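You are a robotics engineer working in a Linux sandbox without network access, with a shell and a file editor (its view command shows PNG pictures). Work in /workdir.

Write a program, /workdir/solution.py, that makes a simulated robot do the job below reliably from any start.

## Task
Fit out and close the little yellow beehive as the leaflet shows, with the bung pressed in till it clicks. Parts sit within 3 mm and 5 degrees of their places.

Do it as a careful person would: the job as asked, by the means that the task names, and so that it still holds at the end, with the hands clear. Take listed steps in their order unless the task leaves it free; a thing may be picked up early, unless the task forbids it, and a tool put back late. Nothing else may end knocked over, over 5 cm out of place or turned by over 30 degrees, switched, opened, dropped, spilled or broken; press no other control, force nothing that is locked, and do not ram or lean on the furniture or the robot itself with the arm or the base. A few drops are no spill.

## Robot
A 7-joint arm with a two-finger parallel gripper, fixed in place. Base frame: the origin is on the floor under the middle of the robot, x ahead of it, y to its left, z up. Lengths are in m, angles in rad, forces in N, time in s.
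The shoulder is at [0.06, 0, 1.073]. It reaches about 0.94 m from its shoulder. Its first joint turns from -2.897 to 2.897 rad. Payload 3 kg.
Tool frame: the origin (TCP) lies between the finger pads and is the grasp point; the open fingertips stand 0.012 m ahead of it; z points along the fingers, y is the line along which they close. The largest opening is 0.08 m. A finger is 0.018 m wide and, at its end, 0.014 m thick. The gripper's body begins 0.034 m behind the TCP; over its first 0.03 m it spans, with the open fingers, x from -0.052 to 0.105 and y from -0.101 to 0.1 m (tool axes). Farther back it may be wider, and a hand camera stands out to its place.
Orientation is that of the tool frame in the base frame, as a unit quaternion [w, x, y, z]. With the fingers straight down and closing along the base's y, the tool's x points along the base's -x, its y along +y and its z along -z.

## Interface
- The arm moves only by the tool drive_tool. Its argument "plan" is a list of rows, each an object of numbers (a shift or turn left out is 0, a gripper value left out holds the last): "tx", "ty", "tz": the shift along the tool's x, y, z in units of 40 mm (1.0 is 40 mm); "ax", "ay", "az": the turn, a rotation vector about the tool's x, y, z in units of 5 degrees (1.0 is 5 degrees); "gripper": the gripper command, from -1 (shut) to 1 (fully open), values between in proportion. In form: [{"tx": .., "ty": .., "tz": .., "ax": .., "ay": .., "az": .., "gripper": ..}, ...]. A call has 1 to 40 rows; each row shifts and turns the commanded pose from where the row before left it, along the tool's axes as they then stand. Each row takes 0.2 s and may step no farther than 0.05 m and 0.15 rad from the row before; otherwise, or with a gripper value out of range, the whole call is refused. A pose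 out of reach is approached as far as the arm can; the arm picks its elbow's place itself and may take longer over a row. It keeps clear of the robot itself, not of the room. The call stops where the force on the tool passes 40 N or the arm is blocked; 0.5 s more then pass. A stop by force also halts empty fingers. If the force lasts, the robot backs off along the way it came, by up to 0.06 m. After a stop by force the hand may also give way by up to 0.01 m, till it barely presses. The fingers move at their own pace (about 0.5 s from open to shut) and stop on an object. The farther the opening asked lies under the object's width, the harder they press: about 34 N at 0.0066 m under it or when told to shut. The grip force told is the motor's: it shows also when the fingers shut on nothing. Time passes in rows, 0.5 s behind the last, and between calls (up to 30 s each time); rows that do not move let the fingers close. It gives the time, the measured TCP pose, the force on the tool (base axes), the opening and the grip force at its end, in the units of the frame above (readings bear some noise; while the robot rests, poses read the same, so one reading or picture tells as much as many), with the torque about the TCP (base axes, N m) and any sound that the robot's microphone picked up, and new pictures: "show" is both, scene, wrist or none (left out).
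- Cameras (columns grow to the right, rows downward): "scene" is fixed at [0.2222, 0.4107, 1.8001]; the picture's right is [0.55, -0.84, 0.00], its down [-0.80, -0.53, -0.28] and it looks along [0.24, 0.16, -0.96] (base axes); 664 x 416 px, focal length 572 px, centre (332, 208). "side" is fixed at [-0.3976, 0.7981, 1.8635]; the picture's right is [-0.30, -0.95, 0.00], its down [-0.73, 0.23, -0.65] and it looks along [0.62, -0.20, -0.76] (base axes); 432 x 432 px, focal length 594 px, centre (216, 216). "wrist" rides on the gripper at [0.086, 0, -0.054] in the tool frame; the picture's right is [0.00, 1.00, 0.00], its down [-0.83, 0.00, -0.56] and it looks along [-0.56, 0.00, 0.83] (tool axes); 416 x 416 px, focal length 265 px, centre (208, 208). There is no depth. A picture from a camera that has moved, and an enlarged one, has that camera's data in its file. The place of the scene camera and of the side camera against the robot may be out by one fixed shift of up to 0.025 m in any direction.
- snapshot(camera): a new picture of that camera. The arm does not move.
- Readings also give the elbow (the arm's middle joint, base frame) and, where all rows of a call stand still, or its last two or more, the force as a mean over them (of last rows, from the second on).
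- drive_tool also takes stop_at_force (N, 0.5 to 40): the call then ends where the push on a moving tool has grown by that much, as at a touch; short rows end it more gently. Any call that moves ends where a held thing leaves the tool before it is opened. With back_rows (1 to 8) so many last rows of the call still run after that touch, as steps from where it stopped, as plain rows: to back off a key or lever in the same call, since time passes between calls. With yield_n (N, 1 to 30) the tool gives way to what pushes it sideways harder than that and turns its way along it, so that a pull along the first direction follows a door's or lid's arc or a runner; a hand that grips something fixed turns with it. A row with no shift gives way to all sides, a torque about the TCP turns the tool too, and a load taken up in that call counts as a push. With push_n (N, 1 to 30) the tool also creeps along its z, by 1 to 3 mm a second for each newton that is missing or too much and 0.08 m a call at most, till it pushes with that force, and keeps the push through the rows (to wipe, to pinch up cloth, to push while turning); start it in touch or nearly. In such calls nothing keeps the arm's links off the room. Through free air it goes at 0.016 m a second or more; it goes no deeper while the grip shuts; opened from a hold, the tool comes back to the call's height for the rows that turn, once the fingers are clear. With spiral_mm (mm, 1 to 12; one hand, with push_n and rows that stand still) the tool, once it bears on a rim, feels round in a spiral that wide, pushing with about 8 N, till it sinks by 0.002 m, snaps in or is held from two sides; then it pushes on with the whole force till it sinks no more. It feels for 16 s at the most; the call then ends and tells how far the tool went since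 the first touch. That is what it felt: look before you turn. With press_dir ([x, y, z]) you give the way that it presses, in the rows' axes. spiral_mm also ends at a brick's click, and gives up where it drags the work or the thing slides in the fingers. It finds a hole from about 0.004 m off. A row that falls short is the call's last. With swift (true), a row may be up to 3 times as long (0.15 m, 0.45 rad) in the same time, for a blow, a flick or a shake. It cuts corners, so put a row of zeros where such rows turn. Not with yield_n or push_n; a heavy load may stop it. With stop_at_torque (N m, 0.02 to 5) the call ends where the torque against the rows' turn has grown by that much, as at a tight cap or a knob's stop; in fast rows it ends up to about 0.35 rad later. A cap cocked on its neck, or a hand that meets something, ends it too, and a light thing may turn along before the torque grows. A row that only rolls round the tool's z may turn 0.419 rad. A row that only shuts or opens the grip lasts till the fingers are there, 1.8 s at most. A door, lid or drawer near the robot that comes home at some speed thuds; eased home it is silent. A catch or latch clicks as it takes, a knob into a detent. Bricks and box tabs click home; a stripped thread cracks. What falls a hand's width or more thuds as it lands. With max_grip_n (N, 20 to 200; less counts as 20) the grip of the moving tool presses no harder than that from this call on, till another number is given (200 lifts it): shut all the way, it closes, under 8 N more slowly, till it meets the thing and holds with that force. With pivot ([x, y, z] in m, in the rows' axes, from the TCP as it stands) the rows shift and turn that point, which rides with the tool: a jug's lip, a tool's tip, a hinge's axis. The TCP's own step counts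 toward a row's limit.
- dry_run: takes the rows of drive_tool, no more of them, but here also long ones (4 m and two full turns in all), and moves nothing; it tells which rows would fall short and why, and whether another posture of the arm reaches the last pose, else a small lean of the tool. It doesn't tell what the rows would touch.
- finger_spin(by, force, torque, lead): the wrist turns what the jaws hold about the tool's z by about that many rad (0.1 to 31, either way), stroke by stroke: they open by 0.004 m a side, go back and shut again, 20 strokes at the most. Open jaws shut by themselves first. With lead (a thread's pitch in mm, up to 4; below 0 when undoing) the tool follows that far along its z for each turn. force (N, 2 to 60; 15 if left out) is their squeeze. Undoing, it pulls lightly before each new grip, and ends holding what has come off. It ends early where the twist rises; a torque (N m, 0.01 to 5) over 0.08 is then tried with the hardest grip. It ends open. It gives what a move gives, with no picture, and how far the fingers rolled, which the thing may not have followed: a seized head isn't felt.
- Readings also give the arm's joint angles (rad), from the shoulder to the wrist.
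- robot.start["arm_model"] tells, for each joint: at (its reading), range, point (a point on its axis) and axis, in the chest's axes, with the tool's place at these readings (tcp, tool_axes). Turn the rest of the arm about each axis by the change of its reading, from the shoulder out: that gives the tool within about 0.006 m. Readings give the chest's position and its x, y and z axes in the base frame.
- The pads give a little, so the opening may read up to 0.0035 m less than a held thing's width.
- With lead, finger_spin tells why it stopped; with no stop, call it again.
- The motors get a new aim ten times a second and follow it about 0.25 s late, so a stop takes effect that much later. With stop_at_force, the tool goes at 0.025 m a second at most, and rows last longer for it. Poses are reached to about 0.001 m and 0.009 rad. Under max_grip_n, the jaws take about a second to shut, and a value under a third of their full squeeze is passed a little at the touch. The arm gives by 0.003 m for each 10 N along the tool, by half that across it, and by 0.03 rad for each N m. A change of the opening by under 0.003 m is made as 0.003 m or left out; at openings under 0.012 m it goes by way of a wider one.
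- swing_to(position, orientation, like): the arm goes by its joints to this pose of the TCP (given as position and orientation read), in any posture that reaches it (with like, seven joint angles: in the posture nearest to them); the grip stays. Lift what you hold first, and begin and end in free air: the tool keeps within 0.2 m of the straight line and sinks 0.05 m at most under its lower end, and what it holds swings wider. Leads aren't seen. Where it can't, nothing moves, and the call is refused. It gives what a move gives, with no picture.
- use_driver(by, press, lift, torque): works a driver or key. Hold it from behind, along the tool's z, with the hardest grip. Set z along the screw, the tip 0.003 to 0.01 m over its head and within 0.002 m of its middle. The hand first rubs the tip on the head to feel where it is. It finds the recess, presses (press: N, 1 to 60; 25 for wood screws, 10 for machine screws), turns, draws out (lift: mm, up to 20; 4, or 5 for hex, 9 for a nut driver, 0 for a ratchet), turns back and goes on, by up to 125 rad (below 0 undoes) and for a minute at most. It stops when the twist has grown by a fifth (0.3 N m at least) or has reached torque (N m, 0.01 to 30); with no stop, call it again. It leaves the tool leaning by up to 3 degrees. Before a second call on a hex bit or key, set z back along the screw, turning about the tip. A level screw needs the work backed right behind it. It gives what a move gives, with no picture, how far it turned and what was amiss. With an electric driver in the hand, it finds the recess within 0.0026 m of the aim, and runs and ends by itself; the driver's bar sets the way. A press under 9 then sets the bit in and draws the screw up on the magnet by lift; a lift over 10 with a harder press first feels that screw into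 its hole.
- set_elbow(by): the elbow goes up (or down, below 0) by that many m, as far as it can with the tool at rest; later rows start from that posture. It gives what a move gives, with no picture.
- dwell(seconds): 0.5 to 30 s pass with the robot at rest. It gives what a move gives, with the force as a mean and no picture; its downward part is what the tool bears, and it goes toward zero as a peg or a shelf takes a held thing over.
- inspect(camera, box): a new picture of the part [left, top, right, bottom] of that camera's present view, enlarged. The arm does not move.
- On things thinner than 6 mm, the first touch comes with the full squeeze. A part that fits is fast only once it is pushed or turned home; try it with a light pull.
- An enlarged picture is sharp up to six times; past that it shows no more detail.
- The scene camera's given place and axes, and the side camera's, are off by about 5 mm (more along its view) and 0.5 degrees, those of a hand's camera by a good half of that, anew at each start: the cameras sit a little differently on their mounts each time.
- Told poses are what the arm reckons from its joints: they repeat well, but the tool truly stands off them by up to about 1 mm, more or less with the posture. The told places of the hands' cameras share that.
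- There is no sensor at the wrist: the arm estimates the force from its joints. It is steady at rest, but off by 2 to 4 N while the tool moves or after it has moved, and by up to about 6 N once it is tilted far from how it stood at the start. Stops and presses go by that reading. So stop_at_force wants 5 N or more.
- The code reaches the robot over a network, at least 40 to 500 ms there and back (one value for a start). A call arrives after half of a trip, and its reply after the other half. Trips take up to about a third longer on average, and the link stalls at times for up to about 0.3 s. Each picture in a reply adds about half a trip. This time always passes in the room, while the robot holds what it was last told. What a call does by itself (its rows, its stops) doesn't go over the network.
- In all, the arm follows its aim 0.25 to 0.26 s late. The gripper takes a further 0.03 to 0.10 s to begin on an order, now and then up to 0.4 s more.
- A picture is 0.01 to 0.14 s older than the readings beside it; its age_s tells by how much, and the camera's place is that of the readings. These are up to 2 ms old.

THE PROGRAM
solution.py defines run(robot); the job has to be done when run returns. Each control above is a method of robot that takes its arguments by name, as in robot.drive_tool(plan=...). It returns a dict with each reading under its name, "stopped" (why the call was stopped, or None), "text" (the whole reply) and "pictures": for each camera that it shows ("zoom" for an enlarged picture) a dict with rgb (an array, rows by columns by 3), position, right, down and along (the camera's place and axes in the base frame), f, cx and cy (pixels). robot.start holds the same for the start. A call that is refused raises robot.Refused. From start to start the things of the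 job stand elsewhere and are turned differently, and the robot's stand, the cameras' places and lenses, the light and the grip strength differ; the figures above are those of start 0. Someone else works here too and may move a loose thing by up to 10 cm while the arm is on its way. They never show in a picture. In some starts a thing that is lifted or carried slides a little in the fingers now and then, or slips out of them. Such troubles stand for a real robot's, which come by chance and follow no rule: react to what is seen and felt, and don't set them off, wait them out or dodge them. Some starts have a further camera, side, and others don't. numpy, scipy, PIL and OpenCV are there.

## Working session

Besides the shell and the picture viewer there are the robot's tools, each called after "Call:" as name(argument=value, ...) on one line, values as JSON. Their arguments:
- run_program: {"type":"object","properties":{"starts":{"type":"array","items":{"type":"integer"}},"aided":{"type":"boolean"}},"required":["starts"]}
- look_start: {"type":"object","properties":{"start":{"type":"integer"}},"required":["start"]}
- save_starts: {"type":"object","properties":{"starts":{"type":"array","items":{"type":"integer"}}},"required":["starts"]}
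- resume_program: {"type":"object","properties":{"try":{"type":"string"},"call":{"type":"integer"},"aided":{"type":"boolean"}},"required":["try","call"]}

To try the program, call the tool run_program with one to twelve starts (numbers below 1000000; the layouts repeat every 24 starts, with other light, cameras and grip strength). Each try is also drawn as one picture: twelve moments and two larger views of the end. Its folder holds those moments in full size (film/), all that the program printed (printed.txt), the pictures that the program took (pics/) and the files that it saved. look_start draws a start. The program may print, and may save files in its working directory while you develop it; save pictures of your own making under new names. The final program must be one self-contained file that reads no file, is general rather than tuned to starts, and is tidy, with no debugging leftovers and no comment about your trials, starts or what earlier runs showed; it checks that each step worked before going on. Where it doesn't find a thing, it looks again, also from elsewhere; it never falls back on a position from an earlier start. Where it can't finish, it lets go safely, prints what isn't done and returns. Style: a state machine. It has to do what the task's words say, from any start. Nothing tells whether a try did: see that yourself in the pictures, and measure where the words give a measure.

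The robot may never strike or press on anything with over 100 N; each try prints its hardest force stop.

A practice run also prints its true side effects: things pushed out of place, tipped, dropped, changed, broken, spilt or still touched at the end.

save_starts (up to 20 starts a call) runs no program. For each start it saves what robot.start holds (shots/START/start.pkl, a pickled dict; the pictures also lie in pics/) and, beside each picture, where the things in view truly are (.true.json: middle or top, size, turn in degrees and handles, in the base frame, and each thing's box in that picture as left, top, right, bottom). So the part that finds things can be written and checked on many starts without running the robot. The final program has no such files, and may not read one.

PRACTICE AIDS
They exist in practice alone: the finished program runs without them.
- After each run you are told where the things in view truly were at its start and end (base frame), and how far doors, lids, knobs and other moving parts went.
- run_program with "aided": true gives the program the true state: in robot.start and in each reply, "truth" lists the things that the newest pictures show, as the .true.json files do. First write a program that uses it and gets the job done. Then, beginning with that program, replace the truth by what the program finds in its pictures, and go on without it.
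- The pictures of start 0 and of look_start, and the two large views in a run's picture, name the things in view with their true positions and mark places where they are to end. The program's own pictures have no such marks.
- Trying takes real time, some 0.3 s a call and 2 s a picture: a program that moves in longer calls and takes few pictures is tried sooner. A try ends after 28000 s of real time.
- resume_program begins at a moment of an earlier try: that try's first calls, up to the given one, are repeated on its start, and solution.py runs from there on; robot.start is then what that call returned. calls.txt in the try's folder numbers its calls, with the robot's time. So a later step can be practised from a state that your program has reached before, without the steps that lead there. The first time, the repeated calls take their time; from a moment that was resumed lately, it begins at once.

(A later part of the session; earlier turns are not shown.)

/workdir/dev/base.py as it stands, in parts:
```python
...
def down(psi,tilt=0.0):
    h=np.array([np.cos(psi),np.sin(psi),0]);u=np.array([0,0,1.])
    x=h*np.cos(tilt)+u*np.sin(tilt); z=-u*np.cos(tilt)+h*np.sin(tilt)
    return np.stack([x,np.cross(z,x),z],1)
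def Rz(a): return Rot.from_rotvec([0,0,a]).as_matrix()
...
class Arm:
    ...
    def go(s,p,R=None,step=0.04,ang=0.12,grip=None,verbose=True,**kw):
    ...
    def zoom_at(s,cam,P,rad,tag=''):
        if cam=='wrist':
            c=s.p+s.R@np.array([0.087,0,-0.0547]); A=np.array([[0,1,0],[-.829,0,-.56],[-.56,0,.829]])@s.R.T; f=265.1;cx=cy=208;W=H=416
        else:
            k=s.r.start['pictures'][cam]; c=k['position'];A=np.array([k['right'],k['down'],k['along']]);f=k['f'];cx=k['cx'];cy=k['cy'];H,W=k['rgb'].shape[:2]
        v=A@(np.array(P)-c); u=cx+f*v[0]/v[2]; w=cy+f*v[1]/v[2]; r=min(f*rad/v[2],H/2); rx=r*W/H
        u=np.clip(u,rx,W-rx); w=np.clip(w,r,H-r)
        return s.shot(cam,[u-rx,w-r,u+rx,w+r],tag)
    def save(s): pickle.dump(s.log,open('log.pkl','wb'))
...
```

Call:
run_program(starts=[0], aided=true)

```text
start 0: the program ran to its end; ended at 28 s after 16 calls; force stops 0; side effects: none; picture: runs/003_start0/film.png
truly, at the start (base frame, m): comb frame middle [0.63, 0.496, 0.797], turned -40.0 degrees; comb frame middle [0.666, 0.465, 0.797], turned -40.0 degrees; comb frame middle [0.702, 0.435, 0.797], turned -40.0 degrees; comb frame middle [0.738, 0.404, 0.797], turned -40.0 degrees; queen excluder middle [0.501, 0.398, 0.789], turned -42.0 degrees; bee feeder middle [0.539, 0.309, 0.784], turned -51.0 degrees; entrance block middle [0.663, 0.28, 0.751], turned 172.0 degrees; crown board middle [0.305, 0.816, 0.75], turned -43.0 degrees; hive roof middle [0.169, 0.736, 0.768], turned -44.0 degrees; feed hole bung middle [0.586, 0.236, 0.749], turned -123.0 degrees; excluder holder middle [0.503, 0.396, 0.751], turned -42.0 degrees; mating hive body middle [0.443, 0.585, 0.79], turned -45.0 degrees; frame holder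 middle [0.684, 0.45, 0.79], turned -40.0 degrees
truly, at the end (base frame, m): comb frame middle [0.63, 0.496, 0.797], turned -40.0 degrees; comb frame middle [0.666, 0.465, 0.797], turned -40.0 degrees; comb frame middle [0.702, 0.435, 0.797], turned -40.0 degrees; comb frame middle [0.738, 0.404, 0.797], turned -40.0 degrees; queen excluder middle [0.501, 0.398, 0.789], turned -42.0 degrees; bee feeder middle [0.539, 0.309, 0.784], turned -51.0 degrees; entrance block middle [0.663, 0.28, 0.751], turned 172.0 degrees; crown board middle [0.305, 0.816, 0.75], turned -43.0 degrees; hive roof middle [0.169, 0.736, 0.768], turned -44.0 degrees; feed hole bung middle [0.586, 0.236, 0.749], turned -123.0 degrees; mating hive body middle [0.443, 0.585, 0.79], turned -45.0 degrees; excluder holder middle [0.503, 0.396, 0.751], turned -42.0 degrees; frame holder middle [0.684, 0.45, 0.79], turned -40.0 degrees
0.782] t 21.5
grip 0.02 0.0197 0.1 [-3.9, 1.8, 1.1] None [0.4004 0.4499 1.0998]
go [0.35 0.45 1.05] err mm [ 0.1  0.4 -0.3] rot deg [-0.1059 -0.0438  0.2838] F [-1.9, 1.5, 0.1] w 0.0197 stop None q [-0.41, 0.997, 1.756, 2.061, -0.983, 1.452, 0.88] t 27.3
{'stopped': None, 'text': 'would fall short: row 8, 9, 10 (row 8: the arm is stretched; short by 0.052 m and 0.0 rad; no clear posture reaches the last pose from here)', 'would fall short': 'row 8, 9, 10 (row 8: the arm is stretched; short by 0.052 m and 0.0 rad; no clear posture reaches the last pose from here)', 'truth': [{'name': 'comb frame', 'centre': [0.63, 0.496, 0.797], 'size': [0.016, 0.11, 0.084], 'yaw': -40.0, 'tilt': 0, 'foot_top_z': [0.755, 0.839]}, {'name': 'comb frame', 'centre': [0.666, 0.465, 0.797], 'size': [0.016, 0.11, 0.084], 'yaw': -40.0, 'tilt': 0, 'foot_top_z': [0.755, 0.839]}, {'name': 'comb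 frame', 'centre': [0.702, 0.435, 0.797], 'size': [0.016, 0.11, 0.084], 'yaw': -40.0, 'tilt': 0, 'foot_top_z': [0.755, 0.839]}, {'name': 'comb frame', 'centre': [0.738, 0.404, 0.797], 'size': [0.016, 0.11, 0.084], 'yaw': -40.0, 'tilt': 0, 'foot_top_z': [0.755, 0.839]}, {'name': 'queen excluder', 'centre': [0.501, 0.398, 0.789], 'size': [0.004, 0.102, 0.088], 'yaw': -42.0, 'tilt': 3, 'foot_top_z': [0.745, 0.833]}, {'name': 'bee feeder', 'centre': [0.539, 0.309, 0.784], 'size': [0.042, 0.091, 0.088], 'yaw': -51.0, 'tilt': 0, 'foot_top_z': [0.74, 0.828]}, {'name': 'entrance block', 'centre': [0.663, 0.28, 0.751], 'size': [0.05, 0.024, 0.022], 'yaw': 172.0, 'tilt': 0, 'foot_top_z': [0.74, 0.762]}, {'name': 'crown board', 'centre': [0.305, 0.816, 0.75], 'size': [0.218, 0.12, 0.02], 'yaw': -43.0, 'tilt': 0, 'foot_top_z': [0.74, 0.76]}, {'name': 'hive roof', 'centre': [0.169, 0.736, 0.768], 'size': [0.241, 0.143, 0.057], 'yaw': -44.0, 'tilt': 0, 'foot_top_z': [0.74, 0.797]}, {'name': 'feed hole bung', 'centre': [0.586, 0.236, 0.749], 'size': [0.038, 0.038, 0.018], 'yaw': -123.0, 'tilt': 0, 'foot_top_z': [0.74, 0.757]}, {'name': 'mating hive body', 'centre': [0.443, 0.585, 0.79], 'size': [0.218, 0.156, 0.1], 'yaw': -45.0, 'tilt': 0, 'foot_top_z': [0.74, 0.84]}, {'name': 'excluder holder', 'centre': [0.503, 0.396, 0.751], 'size': [0.048, 0.12, 0.022], 'yaw': -42.0, 'tilt': 0, 'foot_top_z': [0.74, 0.762]}, {'name': 'frame holder', 'centre': [0.684, 0.45, 0.79], 'size': [0.18, 0.12, 0.1], 'yaw': -40.0, 'tilt': 0, 'foot_top_z': [0.74, 0.84]}], 'pictures': {}}
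{'stopped': None, 'text': 'taken', 'taken': ''}
```

```bash
cd /workdir; ls runs/003_start0 runs/003_start0/pics; cut -c1-260 runs/003_start0/printed.txt | head -32; cat > dev/mont.py <<'EOF'
import sys
from PIL import Image
def mont(files,out,cols=2,h=None):
    ims=[Image.open(f).convert('RGB') if isinstance(f,str) else Image.fromarray(f) for f in files]
    if h: ims=[i.resize((int(i.width*h/i.height),h),Image.LANCZOS) for i in ims]
    w=max(i.width for i in ims);hh=max(i.height for i in ims)
    W=Image.new('RGB',(w*min(cols,len(ims)),hh*((len(ims)+cols-1)//cols)))
    for k,i in enumerate(ims): W.paste(i,((k%cols)*w,(k//cols)*hh))
    W.save(out)
if __name__=='__main__': mont(sys.argv[3:],sys.argv[1],int(sys.argv[2]))
EOF
python3 dev/mont.py /tmp/a.png 2 runs/003_start0/pics/*zoom.png runs/003_start0/pics/0*[1-9]_wrist.png
```

```text
runs/003_start0:
calls.txt
film
film.png
log.pkl
pics
printed.txt
solution.py

runs/003_start0/pics:
000_scene.json
000_scene.png
000_side.json
000_side.png
000_wrist.json
000_wrist.png
003_zoom.json
003_zoom.png
006_zoom.json
006_zoom.png
009_zoom.json
009_zoom.png
013_zoom.json
013_zoom.png
014_scene.json
014_scene.png
016_zoom.json
016_zoom.png
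020_wrist.json
020_wrist.png
dict_keys(['position', 'right', 'down', 'along', 'f', 'cx', 'cy', 'age_s', 'rgb'])
go [0.35 0.45 1.  ] err mm [ 0.4 -0.7  0.6] rot deg [0. 0. 0.] F [-1.9, -0.3, 0.6] w 0.08 stop None q [0.791, 0.045, 0.208, 2.206, -0.012, 0.892, 1.005] t 2.4
clock: 2.4
position: [0.3504, 0.4493, 1.0006]
orientation: [0.0, 0.0, 1.0, 0.0]
force: [-1.9, -0.3, 0.6]
ft_torque: [0.1, -0.22, -0.02]
width: 0.08
gripper_force: 0.1
joint angles: [0.791, 0.045, 0.208, 2.206, -0.012, 0.892, 1.005]
elbow: [0.1149, 0.0801, 1.3852]
joints allow a turn about the tool's z of: [1.047, -4.538]
chest position: [0.0002, -0.0001, 1.073]
chest axes: [[1.0, 0.0, 0.0], [0.0, 1.0, 0.0], [0.0, 0.0, 1.0]]
dict_keys(['stopped', 'text', 'clock', 'position', 'orientation', 'force', 'ft_torque', 'width', 'gripper_force', 'joint angles', 'elbow', "joints allow a turn about the tool's z of", 'chest position', 'chest axes', 'truth', 'pictures'])
go [0.3 0.5 1. ] err mm [-0.4 -0.4 -0.1] rot deg [-0.2808 -0.1621 -0.2689] F [-1.0, 0.7, 1.1] w 0.08 stop None q [0.874, 0.103, 0.255, 2.136, -0.038, 0.909, 1.679] t 4.2
go [0.3 0.5 1. ] err mm [-0.7  0.6  0.1] rot deg [0.2404 0.2711 0.2572] F [-0.6, 0.9, 0.6] w 0.08 stop None q [0.782, 0.105, 0.347, 2.138, -0.04, 0.904, 0.101] t 8.8
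go [0.35 0.45 1.05] err mm [-0.7  0.  -0.4] rot deg [ 0.0152  0.1889 -0.1108] F [-2.4, 0.6, -1.3] w 0.08 stop None q [-0.724, 1.094, 1.696, 2.679, -2.793, 1.105, 1.899] t 14.6
go [0.35 0.45 1.05] err mm [-0.8  0.2  0.2] rot deg [0.     0.     0.3895] F [-1.4, 0.4, -1.0] w 0.08 stop None q [-0.405, 1.03, 1.768, 2.061, -1.007, 1.477, 0.89] t 18.1
go [0.4  0.45 1.1 ] err mm [ 0.5 -0.2  0.1] rot deg [ 0.1289  0.0981 -0.2539] F [-3.9, 1.5, 0.2] w 0.08 stop None q [0.506, 0.668, 1.019, 1.74, -1.546, 2.325, 0.782] t 21.5
grip 0.02 0.0197 0.1 [-3.9, 1.8, 1.1] None [0.4004 0.4499 1.0998]
go [0.35 0.45 1.05] err mm [ 0.1  0.4 -0.3] rot deg [-0.1059 -0.0438  0.2838] F [-1.9, 1.5, 0.1] w 0.0197 stop None q [-0.41, 0.997, 1.756, 2.061, -0.983, 1.452, 0.88] t 27.3
{'stopped': None, 'text': 'would fall short: row 8, 9, 10 (row 8: the arm is stretched; short by 0.052 m and 0.0 rad; no clear posture reaches the last pose from here)', 'would fall short': 'row 8, 9, 10 (row 8: the arm is stretched; short by 0.052 m and 0.0 r
{'stopped': None, 'text': 'taken', 'taken': ''}Traceback (most recent call last):
  File "/workdir/dev/mont.py", line 10, in <module>
    if __name__=='__main__': mont(sys.argv[3:],sys.argv[1],int(sys.argv[2]))
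                             ~~~~^^^^^^^^^^^^^^^^^^^^^^^^^^^^^^^^^^^^^^^^^^^
  File "/workdir/dev/mont.py", line 4, in mont
    ims=[Image.open(f).convert('RGB') if isinstance(f,str) else Image.fromarray(f) for f in files]
         ~~~~~~~~~~^^^
    fp = builtins.open(filename, "rb")
FileNotFoundError: [Errno 2] No such file or directory: 'runs/003_start0/pics/0*[1-9]_wrist.png'
```

View /tmp/a.png

```text
The path /tmp/a.png does not exist. Please provide a valid path.
```

```bash
cd /workdir; python3 dev/mont.py /tmp/a.png 2 runs/003_start0/pics/*zoom.png runs/003_start0/pics/020_wrist.png
```

```text
(no output)
```

View /tmp/a.png

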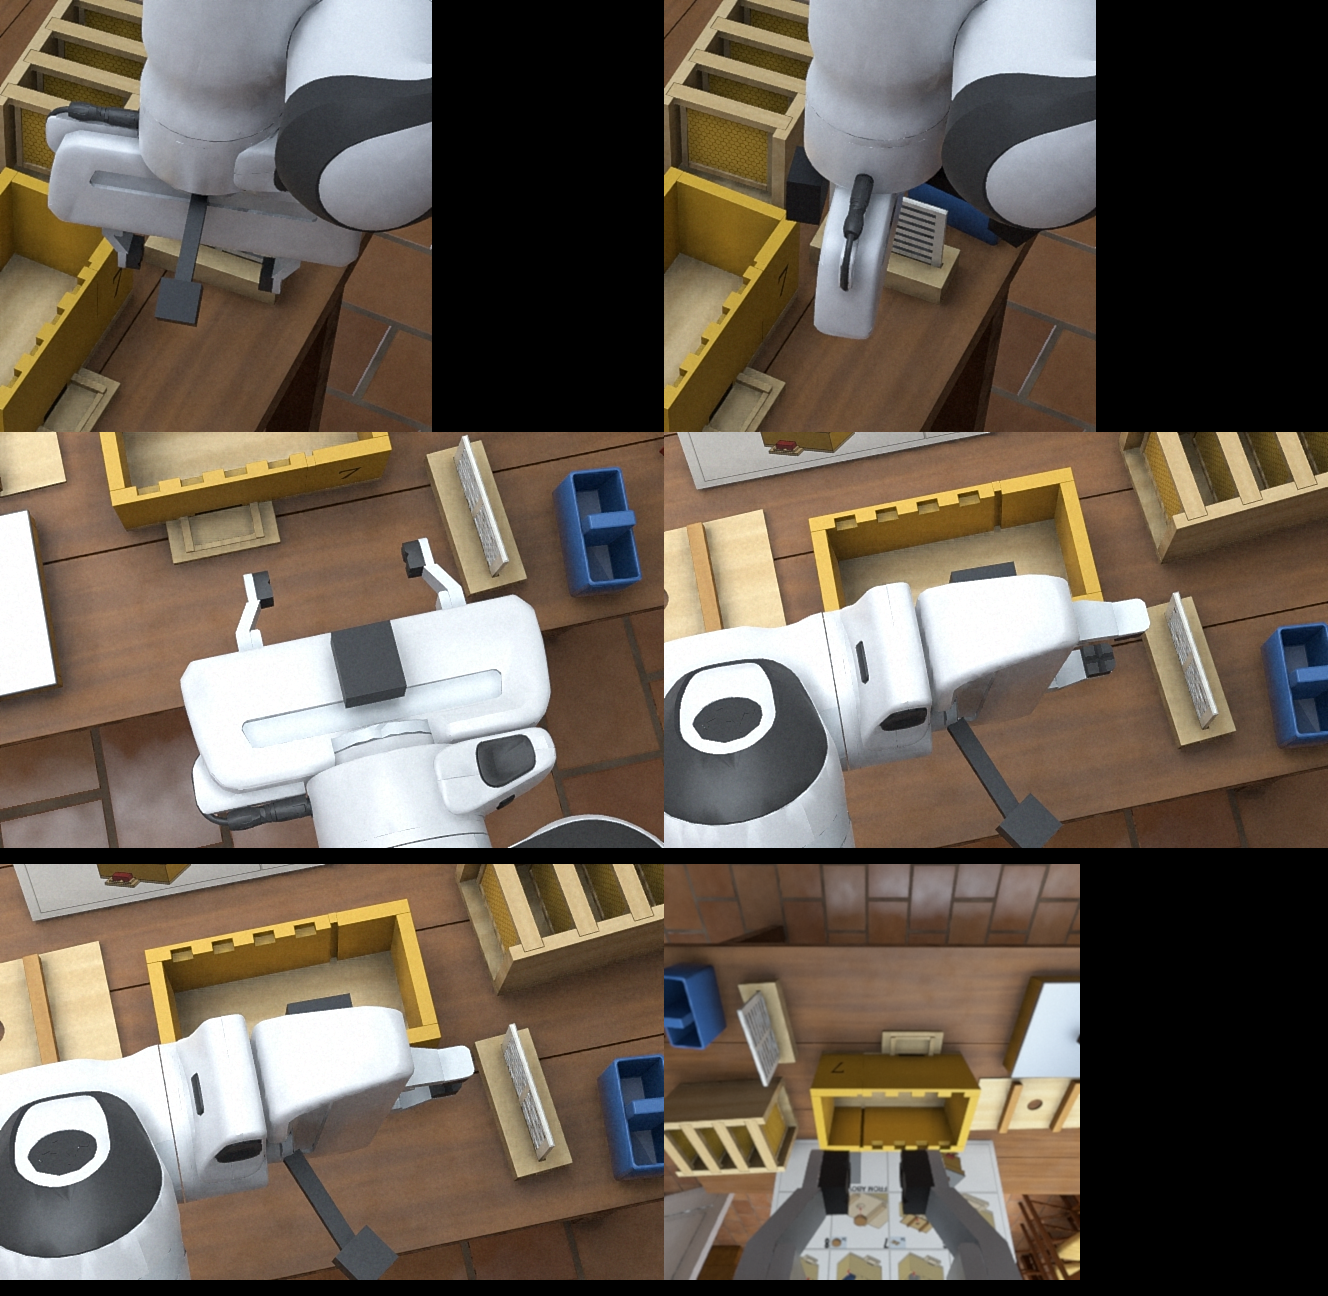

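```bash
cd /workdir/dev; cat >> base.py <<'EOF'
CAMP=np.array([0.087,0,-0.0547])
def viewpose(P,psi,tilt,dist,up=10*D):
    R=down(psi,tilt); ang=34.1*D-up
    d=R@np.array([-np.sin(ang),0,np.cos(ang)])
    return np.array(P)-d*dist-R@CAMP,R
def loc(t,v):
    return np.array(t['centre'])+Rz(t['yaw']*D)@np.array(v)
EOF
cat > e2.py <<'EOF'
def run(robot):
    a=Arm(robot)
    T={t['name']:t for t in robot.start['truth']}
    H=T['mating hive body']
    def look(P,psi,tilt,dist,shots):
        p,R=viewpose(P,psi*D,tilt*D,dist)
        if p[2]<0.88: print('LOW',p); return
        # keep yaw continuous
        cur=np.arctan2(a.R[1,0],a.R[0,0])/D; cur=(cur-130)%360+130
        if abs(psi-cur)>150: a.go([a.p[0],a.p[1],max(a.p[2],0.95)],down((psi+cur)/2*D))
        a.go(p,R)
        for Q,rad,tag in shots: a.zoom_at('wrist',Q,rad,tag)
    hc=loc(H,[0,0.018,0.05])
    slotf=loc(H,[0.047,-0.036,0.05]); slotb=loc(H,[0.047,0.072,0.05]); land=loc(H,[-0.02,-0.06,-0.04])
    look(hc,225,15,0.25,[(hc,0.13,'hive'),(slotb,0.05,'hive'),(slotf,0.05,'hive')])
    look(land,225,-10,0.3,[(hc,0.13,'hive'),(land,0.06,'hive')])
    look(land,315,10,0.3,[(hc,0.13,'hive'),(land,0.06,'hive'),(slotb,0.05,'hive')])
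    look(hc,405,15,0.25,[(hc,0.13,'hive'),(slotb,0.05,'hive'),(slotf,0.05,'hive')])
    c=T['crown board']['centre']
    look(c,425,30,0.27,[(c,0.13,'crown'),(c,0.05,'crown')])
    c=T['hive roof']['centre']
    look(c,425,20,0.27,[(c,0.14,'roof'),(c,0.07,'roof')])
    look(c,315,0,0.3,[(c,0.14,'roof')])
    c=T['crown board']['centre']
    look(c,315,0,0.3,[(c,0.13,'crown')])
    c=T['queen excluder']['centre']
    look(c,318,-10,0.28,[(c,0.08,'excl')])
    c=T['bee feeder']['centre']
    look(c,310,-10,0.28,[(c,0.07,'feeder'),(T['feed hole bung']['centre'],0.035,'bung'),(T['entrance block']['centre'],0.035,'block')])
    look(c,230,10,0.23,[(c,0.07,'feeder'),(T['queen excluder']['centre'],0.08,'excl')])
    c=T['entrance block']['centre']
    look(c,262,-25,0.3,[(c,0.035,'block'),(T['feed hole bung']['centre'],0.035,'bung')])
    c=T['frame holder']['centre']
    look(c,320,-10,0.3,[(c,0.12,'frames'),(loc(T['frame holder'],[0.07,0,0.02]),0.07,'frames')])
    look(c,410,20,0.27,[(c,0.12,'frames')])
    a.save()
EOF
cat base.py e2.py > ../solution.py
```

```text
(no output)
```

Call:
run_program(starts=[0], aided=true)

```text
start 0: the program ran to its end; ended at 51 s after 42 calls; force stops 0; side effects: none; picture: runs/004_start0/film.png
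truly, at the start (base frame, m): comb frame middle [0.63, 0.496, 0.797], turned -40.0 degrees; comb frame middle [0.666, 0.465, 0.797], turned -40.0 degrees; comb frame middle [0.702, 0.435, 0.797], turned -40.0 degrees; comb frame middle [0.738, 0.404, 0.797], turned -40.0 degrees; queen excluder middle [0.501, 0.398, 0.789], turned -42.0 degrees; bee feeder middle [0.539, 0.309, 0.784], turned -51.0 degrees; entrance block middle [0.663, 0.28, 0.751], turned 172.0 degrees; crown board middle [0.305, 0.816, 0.75], turned -43.0 degrees; hive roof middle [0.169, 0.736, 0.768], turned -44.0 degrees; feed hole bung middle [0.586, 0.236, 0.749], turned -123.0 degrees; excluder holder middle [0.503, 0.396, 0.751], turned -42.0 degrees; mating hive body middle [0.443, 0.585, 0.79], turned -45.0 degrees; frame holder middle [0.684, 0.45, 0.79], turned -40.0 degrees
truly, at the end (base frame, m): comb frame middle [0.63, 0.496, 0.797], turned -40.0 degrees; comb frame middle [0.666, 0.465, 0.797], turned -40.0 degrees; comb frame middle [0.702, 0.435, 0.797], turned -40.0 degrees; comb frame middle [0.738, 0.404, 0.797], turned -40.0 degrees; queen excluder middle [0.501, 0.398, 0.789], turned -42.0 degrees; bee feeder middle [0.539, 0.309, 0.784], turned -51.0 degrees; entrance block middle [0.663, 0.28, 0.751], turned 172.0 degrees; crown board middle [0.305, 0.816, 0.75], turned -43.0 degrees; hive roof middle [0.169, 0.736, 0.768], turned -44.0 degrees; feed hole bung middle [0.586, 0.236, 0.749], turned -123.0 degrees; frame holder middle [0.684, 0.45, 0.79], turned -40.0 degrees; excluder holder middle [0.503, 0.396, 0.751], turned -42.0 degrees; mating hive body middle [0.443, 0.585, 0.79], turned -45.0 degrees; beehive leaflet middle [0.625, 0.766, 0.873], turned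 -45.0 degrees
1, 0.155, 0.435, -0.087, 1.845, 0.229] t 3.0
go [0.3348 0.5051 0.9597] err mm [-0.3021 -0.2864  1.2435] rot deg [0.3561 0.208  0.133 ] F [-2.1, 0.8, 0.5] w 0.08 stop None q [0.979, 0.152, 0.099, 2.234, -0.106, 0.588, 0.374] t 6.5
go [0.3842 0.5589 0.972 ] err mm [ 0.1572  0.1956 -0.4852] rot deg [-0.6637  0.0883 -0.0384] F [-2.0, 1.9, 0.9] w 0.08 stop None q [0.859, 0.442, 0.262, 1.726, -0.319, 1.075, -1.091] t 10.8
go [0.4343 0.5763 1.0115] err mm [-0.5753  0.1247  0.1999] rot deg [ 0.379  -0.0322  0.1385] F [-0.8, 2.3, -0.6] w 0.08 stop None q [0.55, 0.398, 0.501, 1.819, -0.358, 0.735, -2.7] t 15.4
go [0.273  0.7473 0.9277] err mm [ 2.0126  0.2512 -0.3982] rot deg [-0.2243 -0.2245 -0.2013] F [0.5, -0.4, -0.5] w 0.08 stop None q [0.946, 0.735, 0.393, 1.592, -0.763, 0.421, -2.461] t 18.6
go [0.1505 0.6964 0.9562] err mm [-0.5145 -0.5577  0.1479] rot deg [ 0.1917 -0.0749 -0.2339] F [-0.6, 0.1, -0.6] w 0.08 stop None q [0.993, 0.513, 0.501, 1.829, -0.618, 0.588, -2.402] t 20.9
go [0.1941 0.7109 0.9872] err mm [ 0.4983  0.3017 -0.8503] rot deg [-0.1861  0.4492  0.0776] F [-1.1, 0.4, -0.5] w 0.08 stop None q [1.171, 0.653, 0.29, 1.365, -0.183, 1.155, -0.88] t 25.8
go [0.3301 0.7909 0.9692] err mm [-41.4017 -24.4983   5.9497] rot deg [ 0.1679 -0.1936  0.3332] F [-0.8, 1.0, 0.2] w 0.08 stop None q [1.223, 1.166, 0.208, 0.471, -0.194, 1.51, -1.044] t 27.8
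go [0.5469 0.3566 0.9821] err mm [-2.4279 -0.4463  0.5047] rot deg [-0.1707  0.0317 -0.3511] F [-0.3, 1.2, 0.5] w 0.08 stop None q [0.119, 0.311, 0.51, 1.939, 0.023, 0.969, -1.805] t 32.6
go [0.5787 0.2617 0.9771] err mm [-0.6256 -0.5569 -0.1953] rot deg [ 0.1206 -0.0565 -0.0027] F [-0.2, 1.3, 1.1] w 0.08 stop None q [-0.003, 0.248, 0.449, 2.026, 0.08, 0.937, -1.881] t 34.3
go [0.552  0.3244 0.9381] err mm [ 0.4489 -0.4345  0.1058] rot deg [-0.2241 -0.1048  0.0117] F [-0.9, 0.1, 0.6] w 0.08 stop None q [0.36, 0.375, 0.257, 1.897, -0.164, 1.056, -0.173] t 39.4
go [0.6456 0.1564 0.9346] err mm [ 0.3674  0.2756 -0.115 ] rot deg [0.3132 0.0005 0.0279] F [0.3, 1.4, -0.8] w 0.08 stop None q [-0.232, 0.335, 0.44, 2.091, 0.468, 0.66, -1.614] t 42.3
go [0.7399 0.4031 0.9997] err mm [-4.1326 -7.7669 -3.9565] rot deg [ 0.1946  0.2494 -1.8918] F [-1.3, 0.7, 1.3] w 0.08 stop None q [0.377, 1.145, 0.382, 0.476, -0.173, 1.602, -1.859] t 45.8
go [0.6559 0.4165 0.9782] err mm [ 0.3158 -0.9929  0.2479] rot deg [-0.129  -0.3984  0.0427] F [-0.9, -0.1, 0.1] w 0.08 stop None q [0.03, 0.59, 0.646, 1.73, -0.407, 0.613, -3.187] t 50.2
```

```bash
cd /workdir/dev; cat > /tmp/v.py <<'EOF'
import pickle,sys
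sys.path.insert(0,'/workdir/dev')
from mont import mont
L=pickle.load(open('/workdir/runs/004_start0/log.pkl','rb'))
print([(i,l['tag'],round(l['f'])) for i,l in enumerate(L)])
mont([l['rgb'] for l in L[:12]],'/tmp/a.png',4)
mont([l['rgb'] for l in L[12:]],'/tmp/b.png',4)
EOF
python3 /tmp/v.py
```

```text
[(0, 'hive', 398), (1, 'hive', 1113), (2, 'hive', 962), (3, 'hive', 458), (4, 'hive', 1028), (5, 'hive', 327), (6, 'hive', 1025), (7, 'hive', 771), (8, 'hive', 395), (9, 'hive', 954), (10, 'hive', 1098), (11, 'crown', 425), (12, 'crown', 1104), (13, 'roof', 396), (14, 'roof', 791), (15, 'roof', 438), (16, 'crown', 470), (17, 'excl', 716), (18, 'feeder', 819), (19, 'bung', 1430), (20, 'block', 1358), (21, 'feeder', 674), (22, 'excl', 623), (23, 'block', 1750), (24, 'bung', 1480), (25, 'frames', 509), (26, 'frames', 684), (27, 'frames', 462)]
```

View /tmp/a.png

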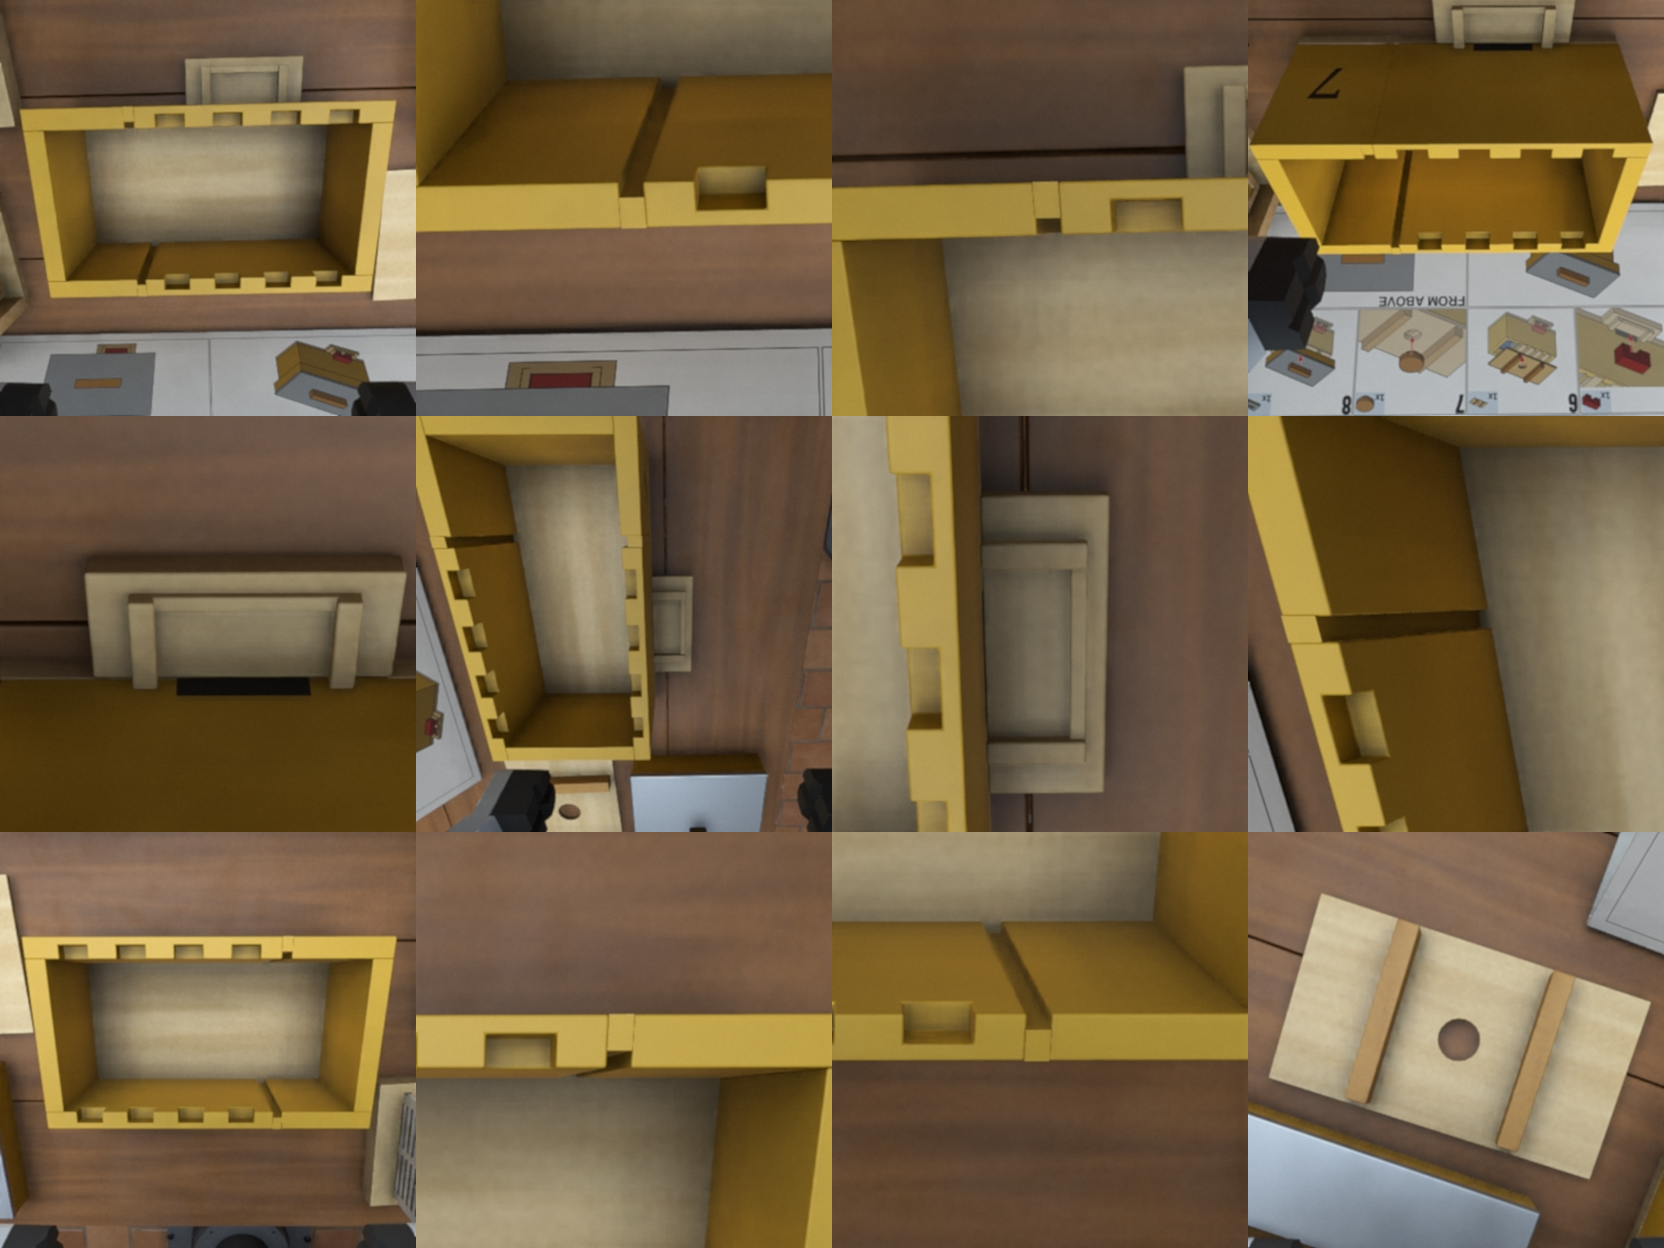

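View /tmp/b.png

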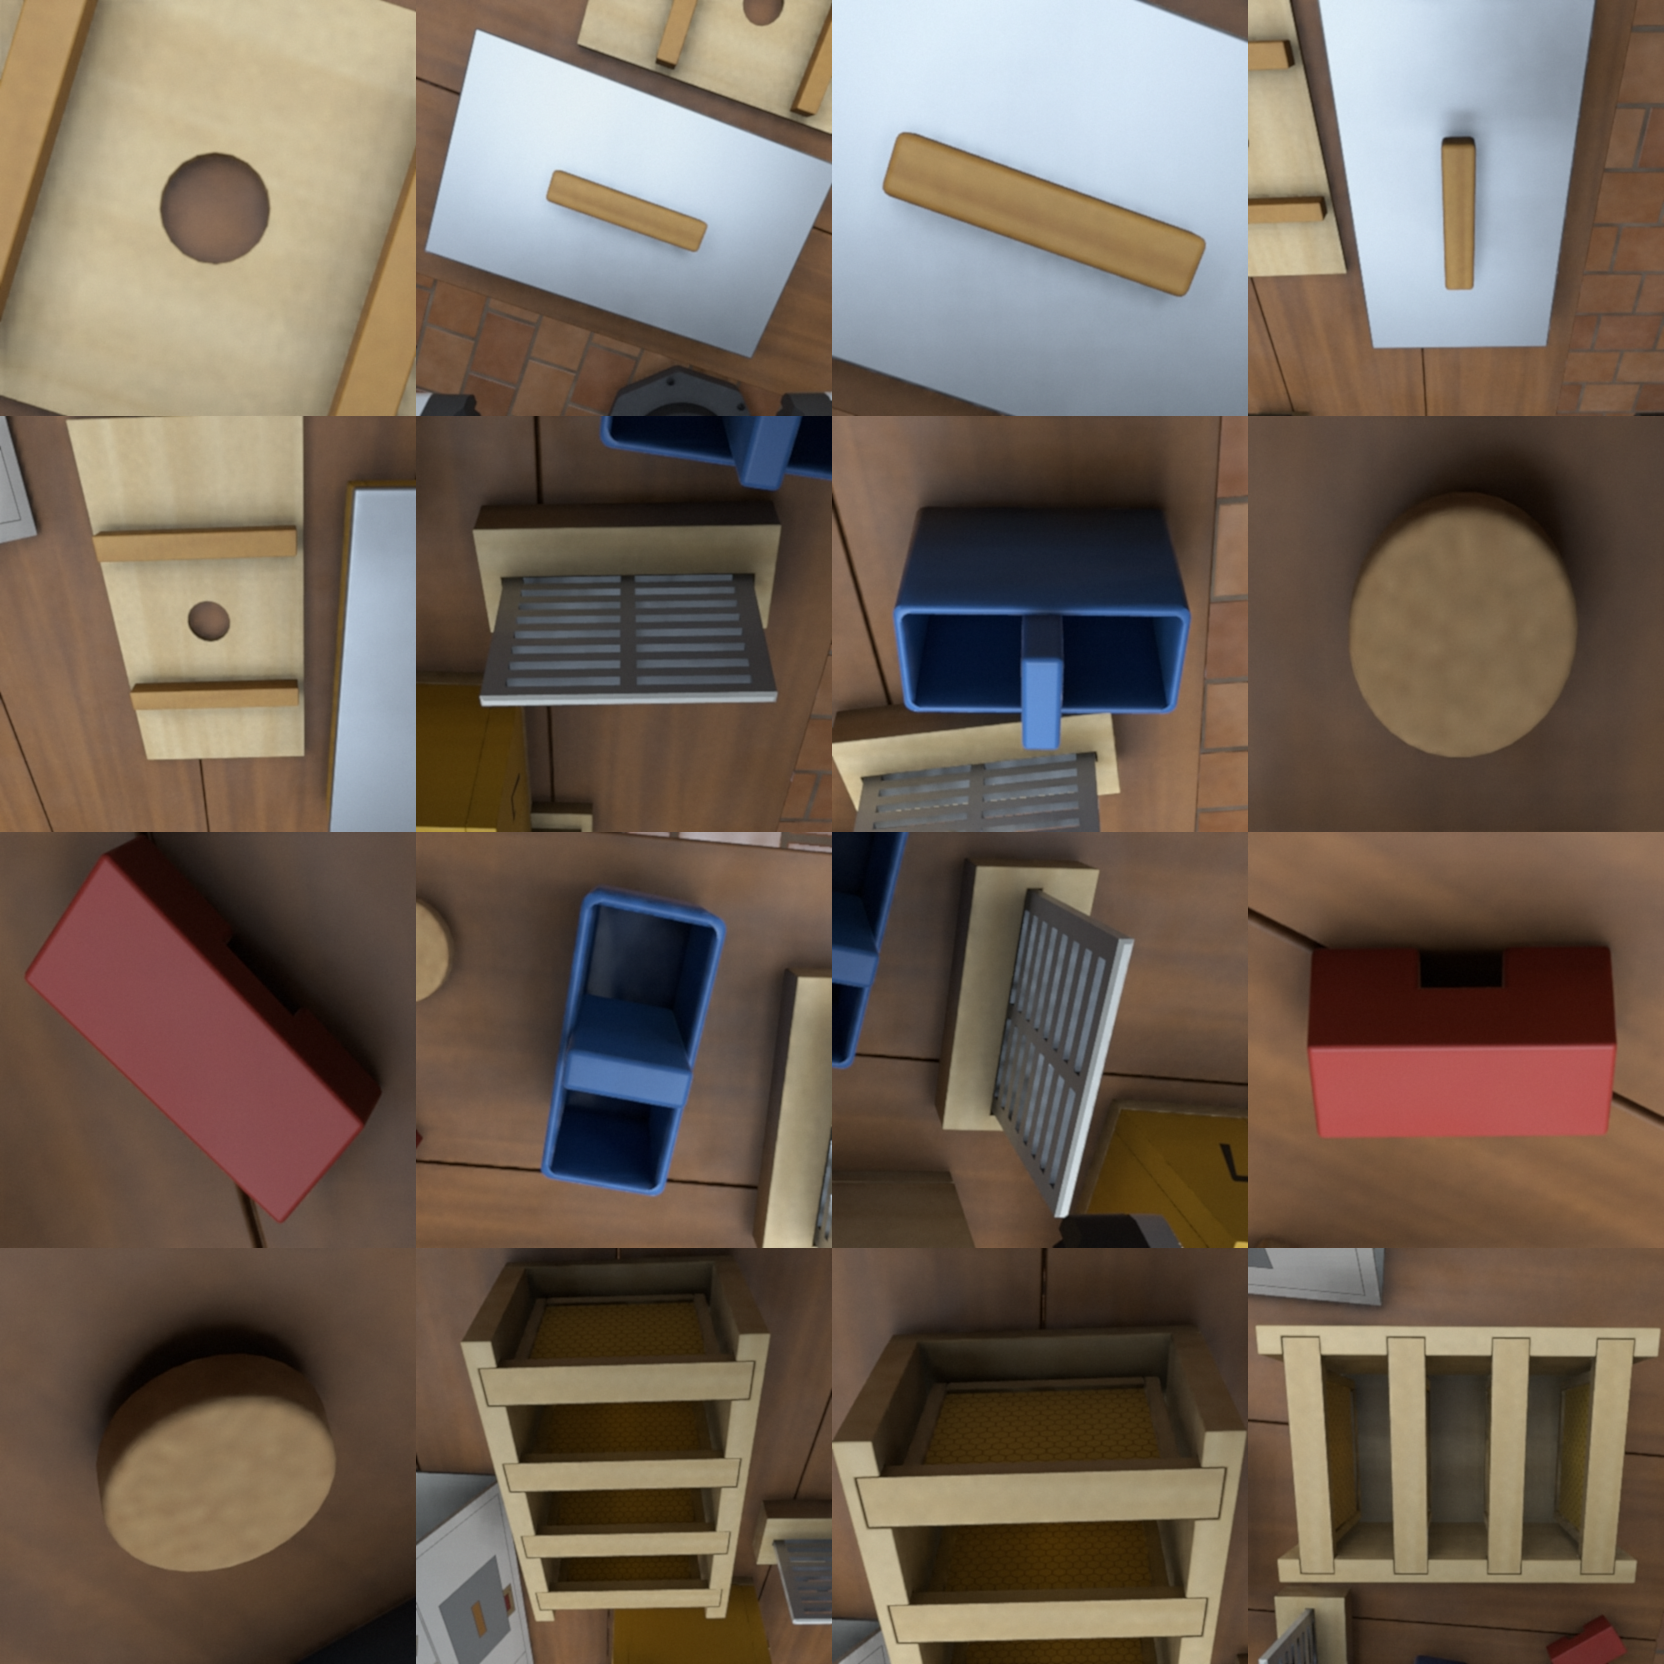

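```bash
cd /workdir/dev; cat > tools.py <<'EOF'
import numpy as np, cv2, pickle
from scipy.spatial.transform import Rotation as Rot
from mont import mont
np.set_printoptions(precision=4,suppress=True,linewidth=200)
D=np.pi/180
def Rz(a): return Rot.from_rotvec([0,0,a]).as_matrix()
def camA(p): return np.array([p['right'],p['down'],p['along']])
def proj(p,P):
    v=(P-p['position'])@camA(p).T
    return np.stack([p['cx']+p['f']*v[...,0]/v[...,2],p['cy']+p['f']*v[...,1]/v[...,2]],-1)
def rect(p,o,ex,ey,xr,yr,res,grid=0.01):
    xs=np.arange(xr[0],xr[1],res);ys=np.arange(yr[1],yr[0],-res)
    P=np.array(o)+xs[None,:,None]*np.array(ex)+ys[:,None,None]*np.array(ey)
    uv=(proj(p,P)-0.5).astype(np.float32)
    im=cv2.remap(p['rgb'],uv[...,0],uv[...,1],cv2.INTER_CUBIC)
    if grid:
        for x in np.arange(np.ceil(xr[0]/grid),xr[1]/grid):
            c=int(round((x*grid-xr[0])/res)); im[::4,c:c+1]=(0,255,255); cv2.putText(im,str(int(round(x*grid*1000))),(c+1,10),0,0.35,(255,255,255))
        for y in np.arange(np.ceil(yr[0]/grid),yr[1]/grid):
            c=int(round((yr[1]-y*grid)/res)); im[c:c+1,::4]=(0,255,255); cv2.putText(im,str(int(round(y*grid*1000))),(1,c-1),0,0.35,(255,255,255))
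    return im
EOF
cat > /tmp/v.py <<'EOF'
import sys;sys.path.insert(0,'/workdir/dev')
from tools import *
L=pickle.load(open('/workdir/runs/004_start0/log.pkl','rb'))
R=Rz(-45*D);o=np.array([0.443,0.585,0.74])+R@[0,0.018,0]
a=rect(L[8],o+[0,0,0.1],R[:,0],R[:,1],(-0.125,0.125),(-0.07,0.07),0.00025)
b=rect(L[4],o+[0,0,0.008],R[:,0],R[:,1],(-0.08,0.045),(-0.11,-0.04),0.000125)
mont([a,b],'/tmp/a.png',1)
EOF
python3 /tmp/v.py
```

```text
(no output)
```

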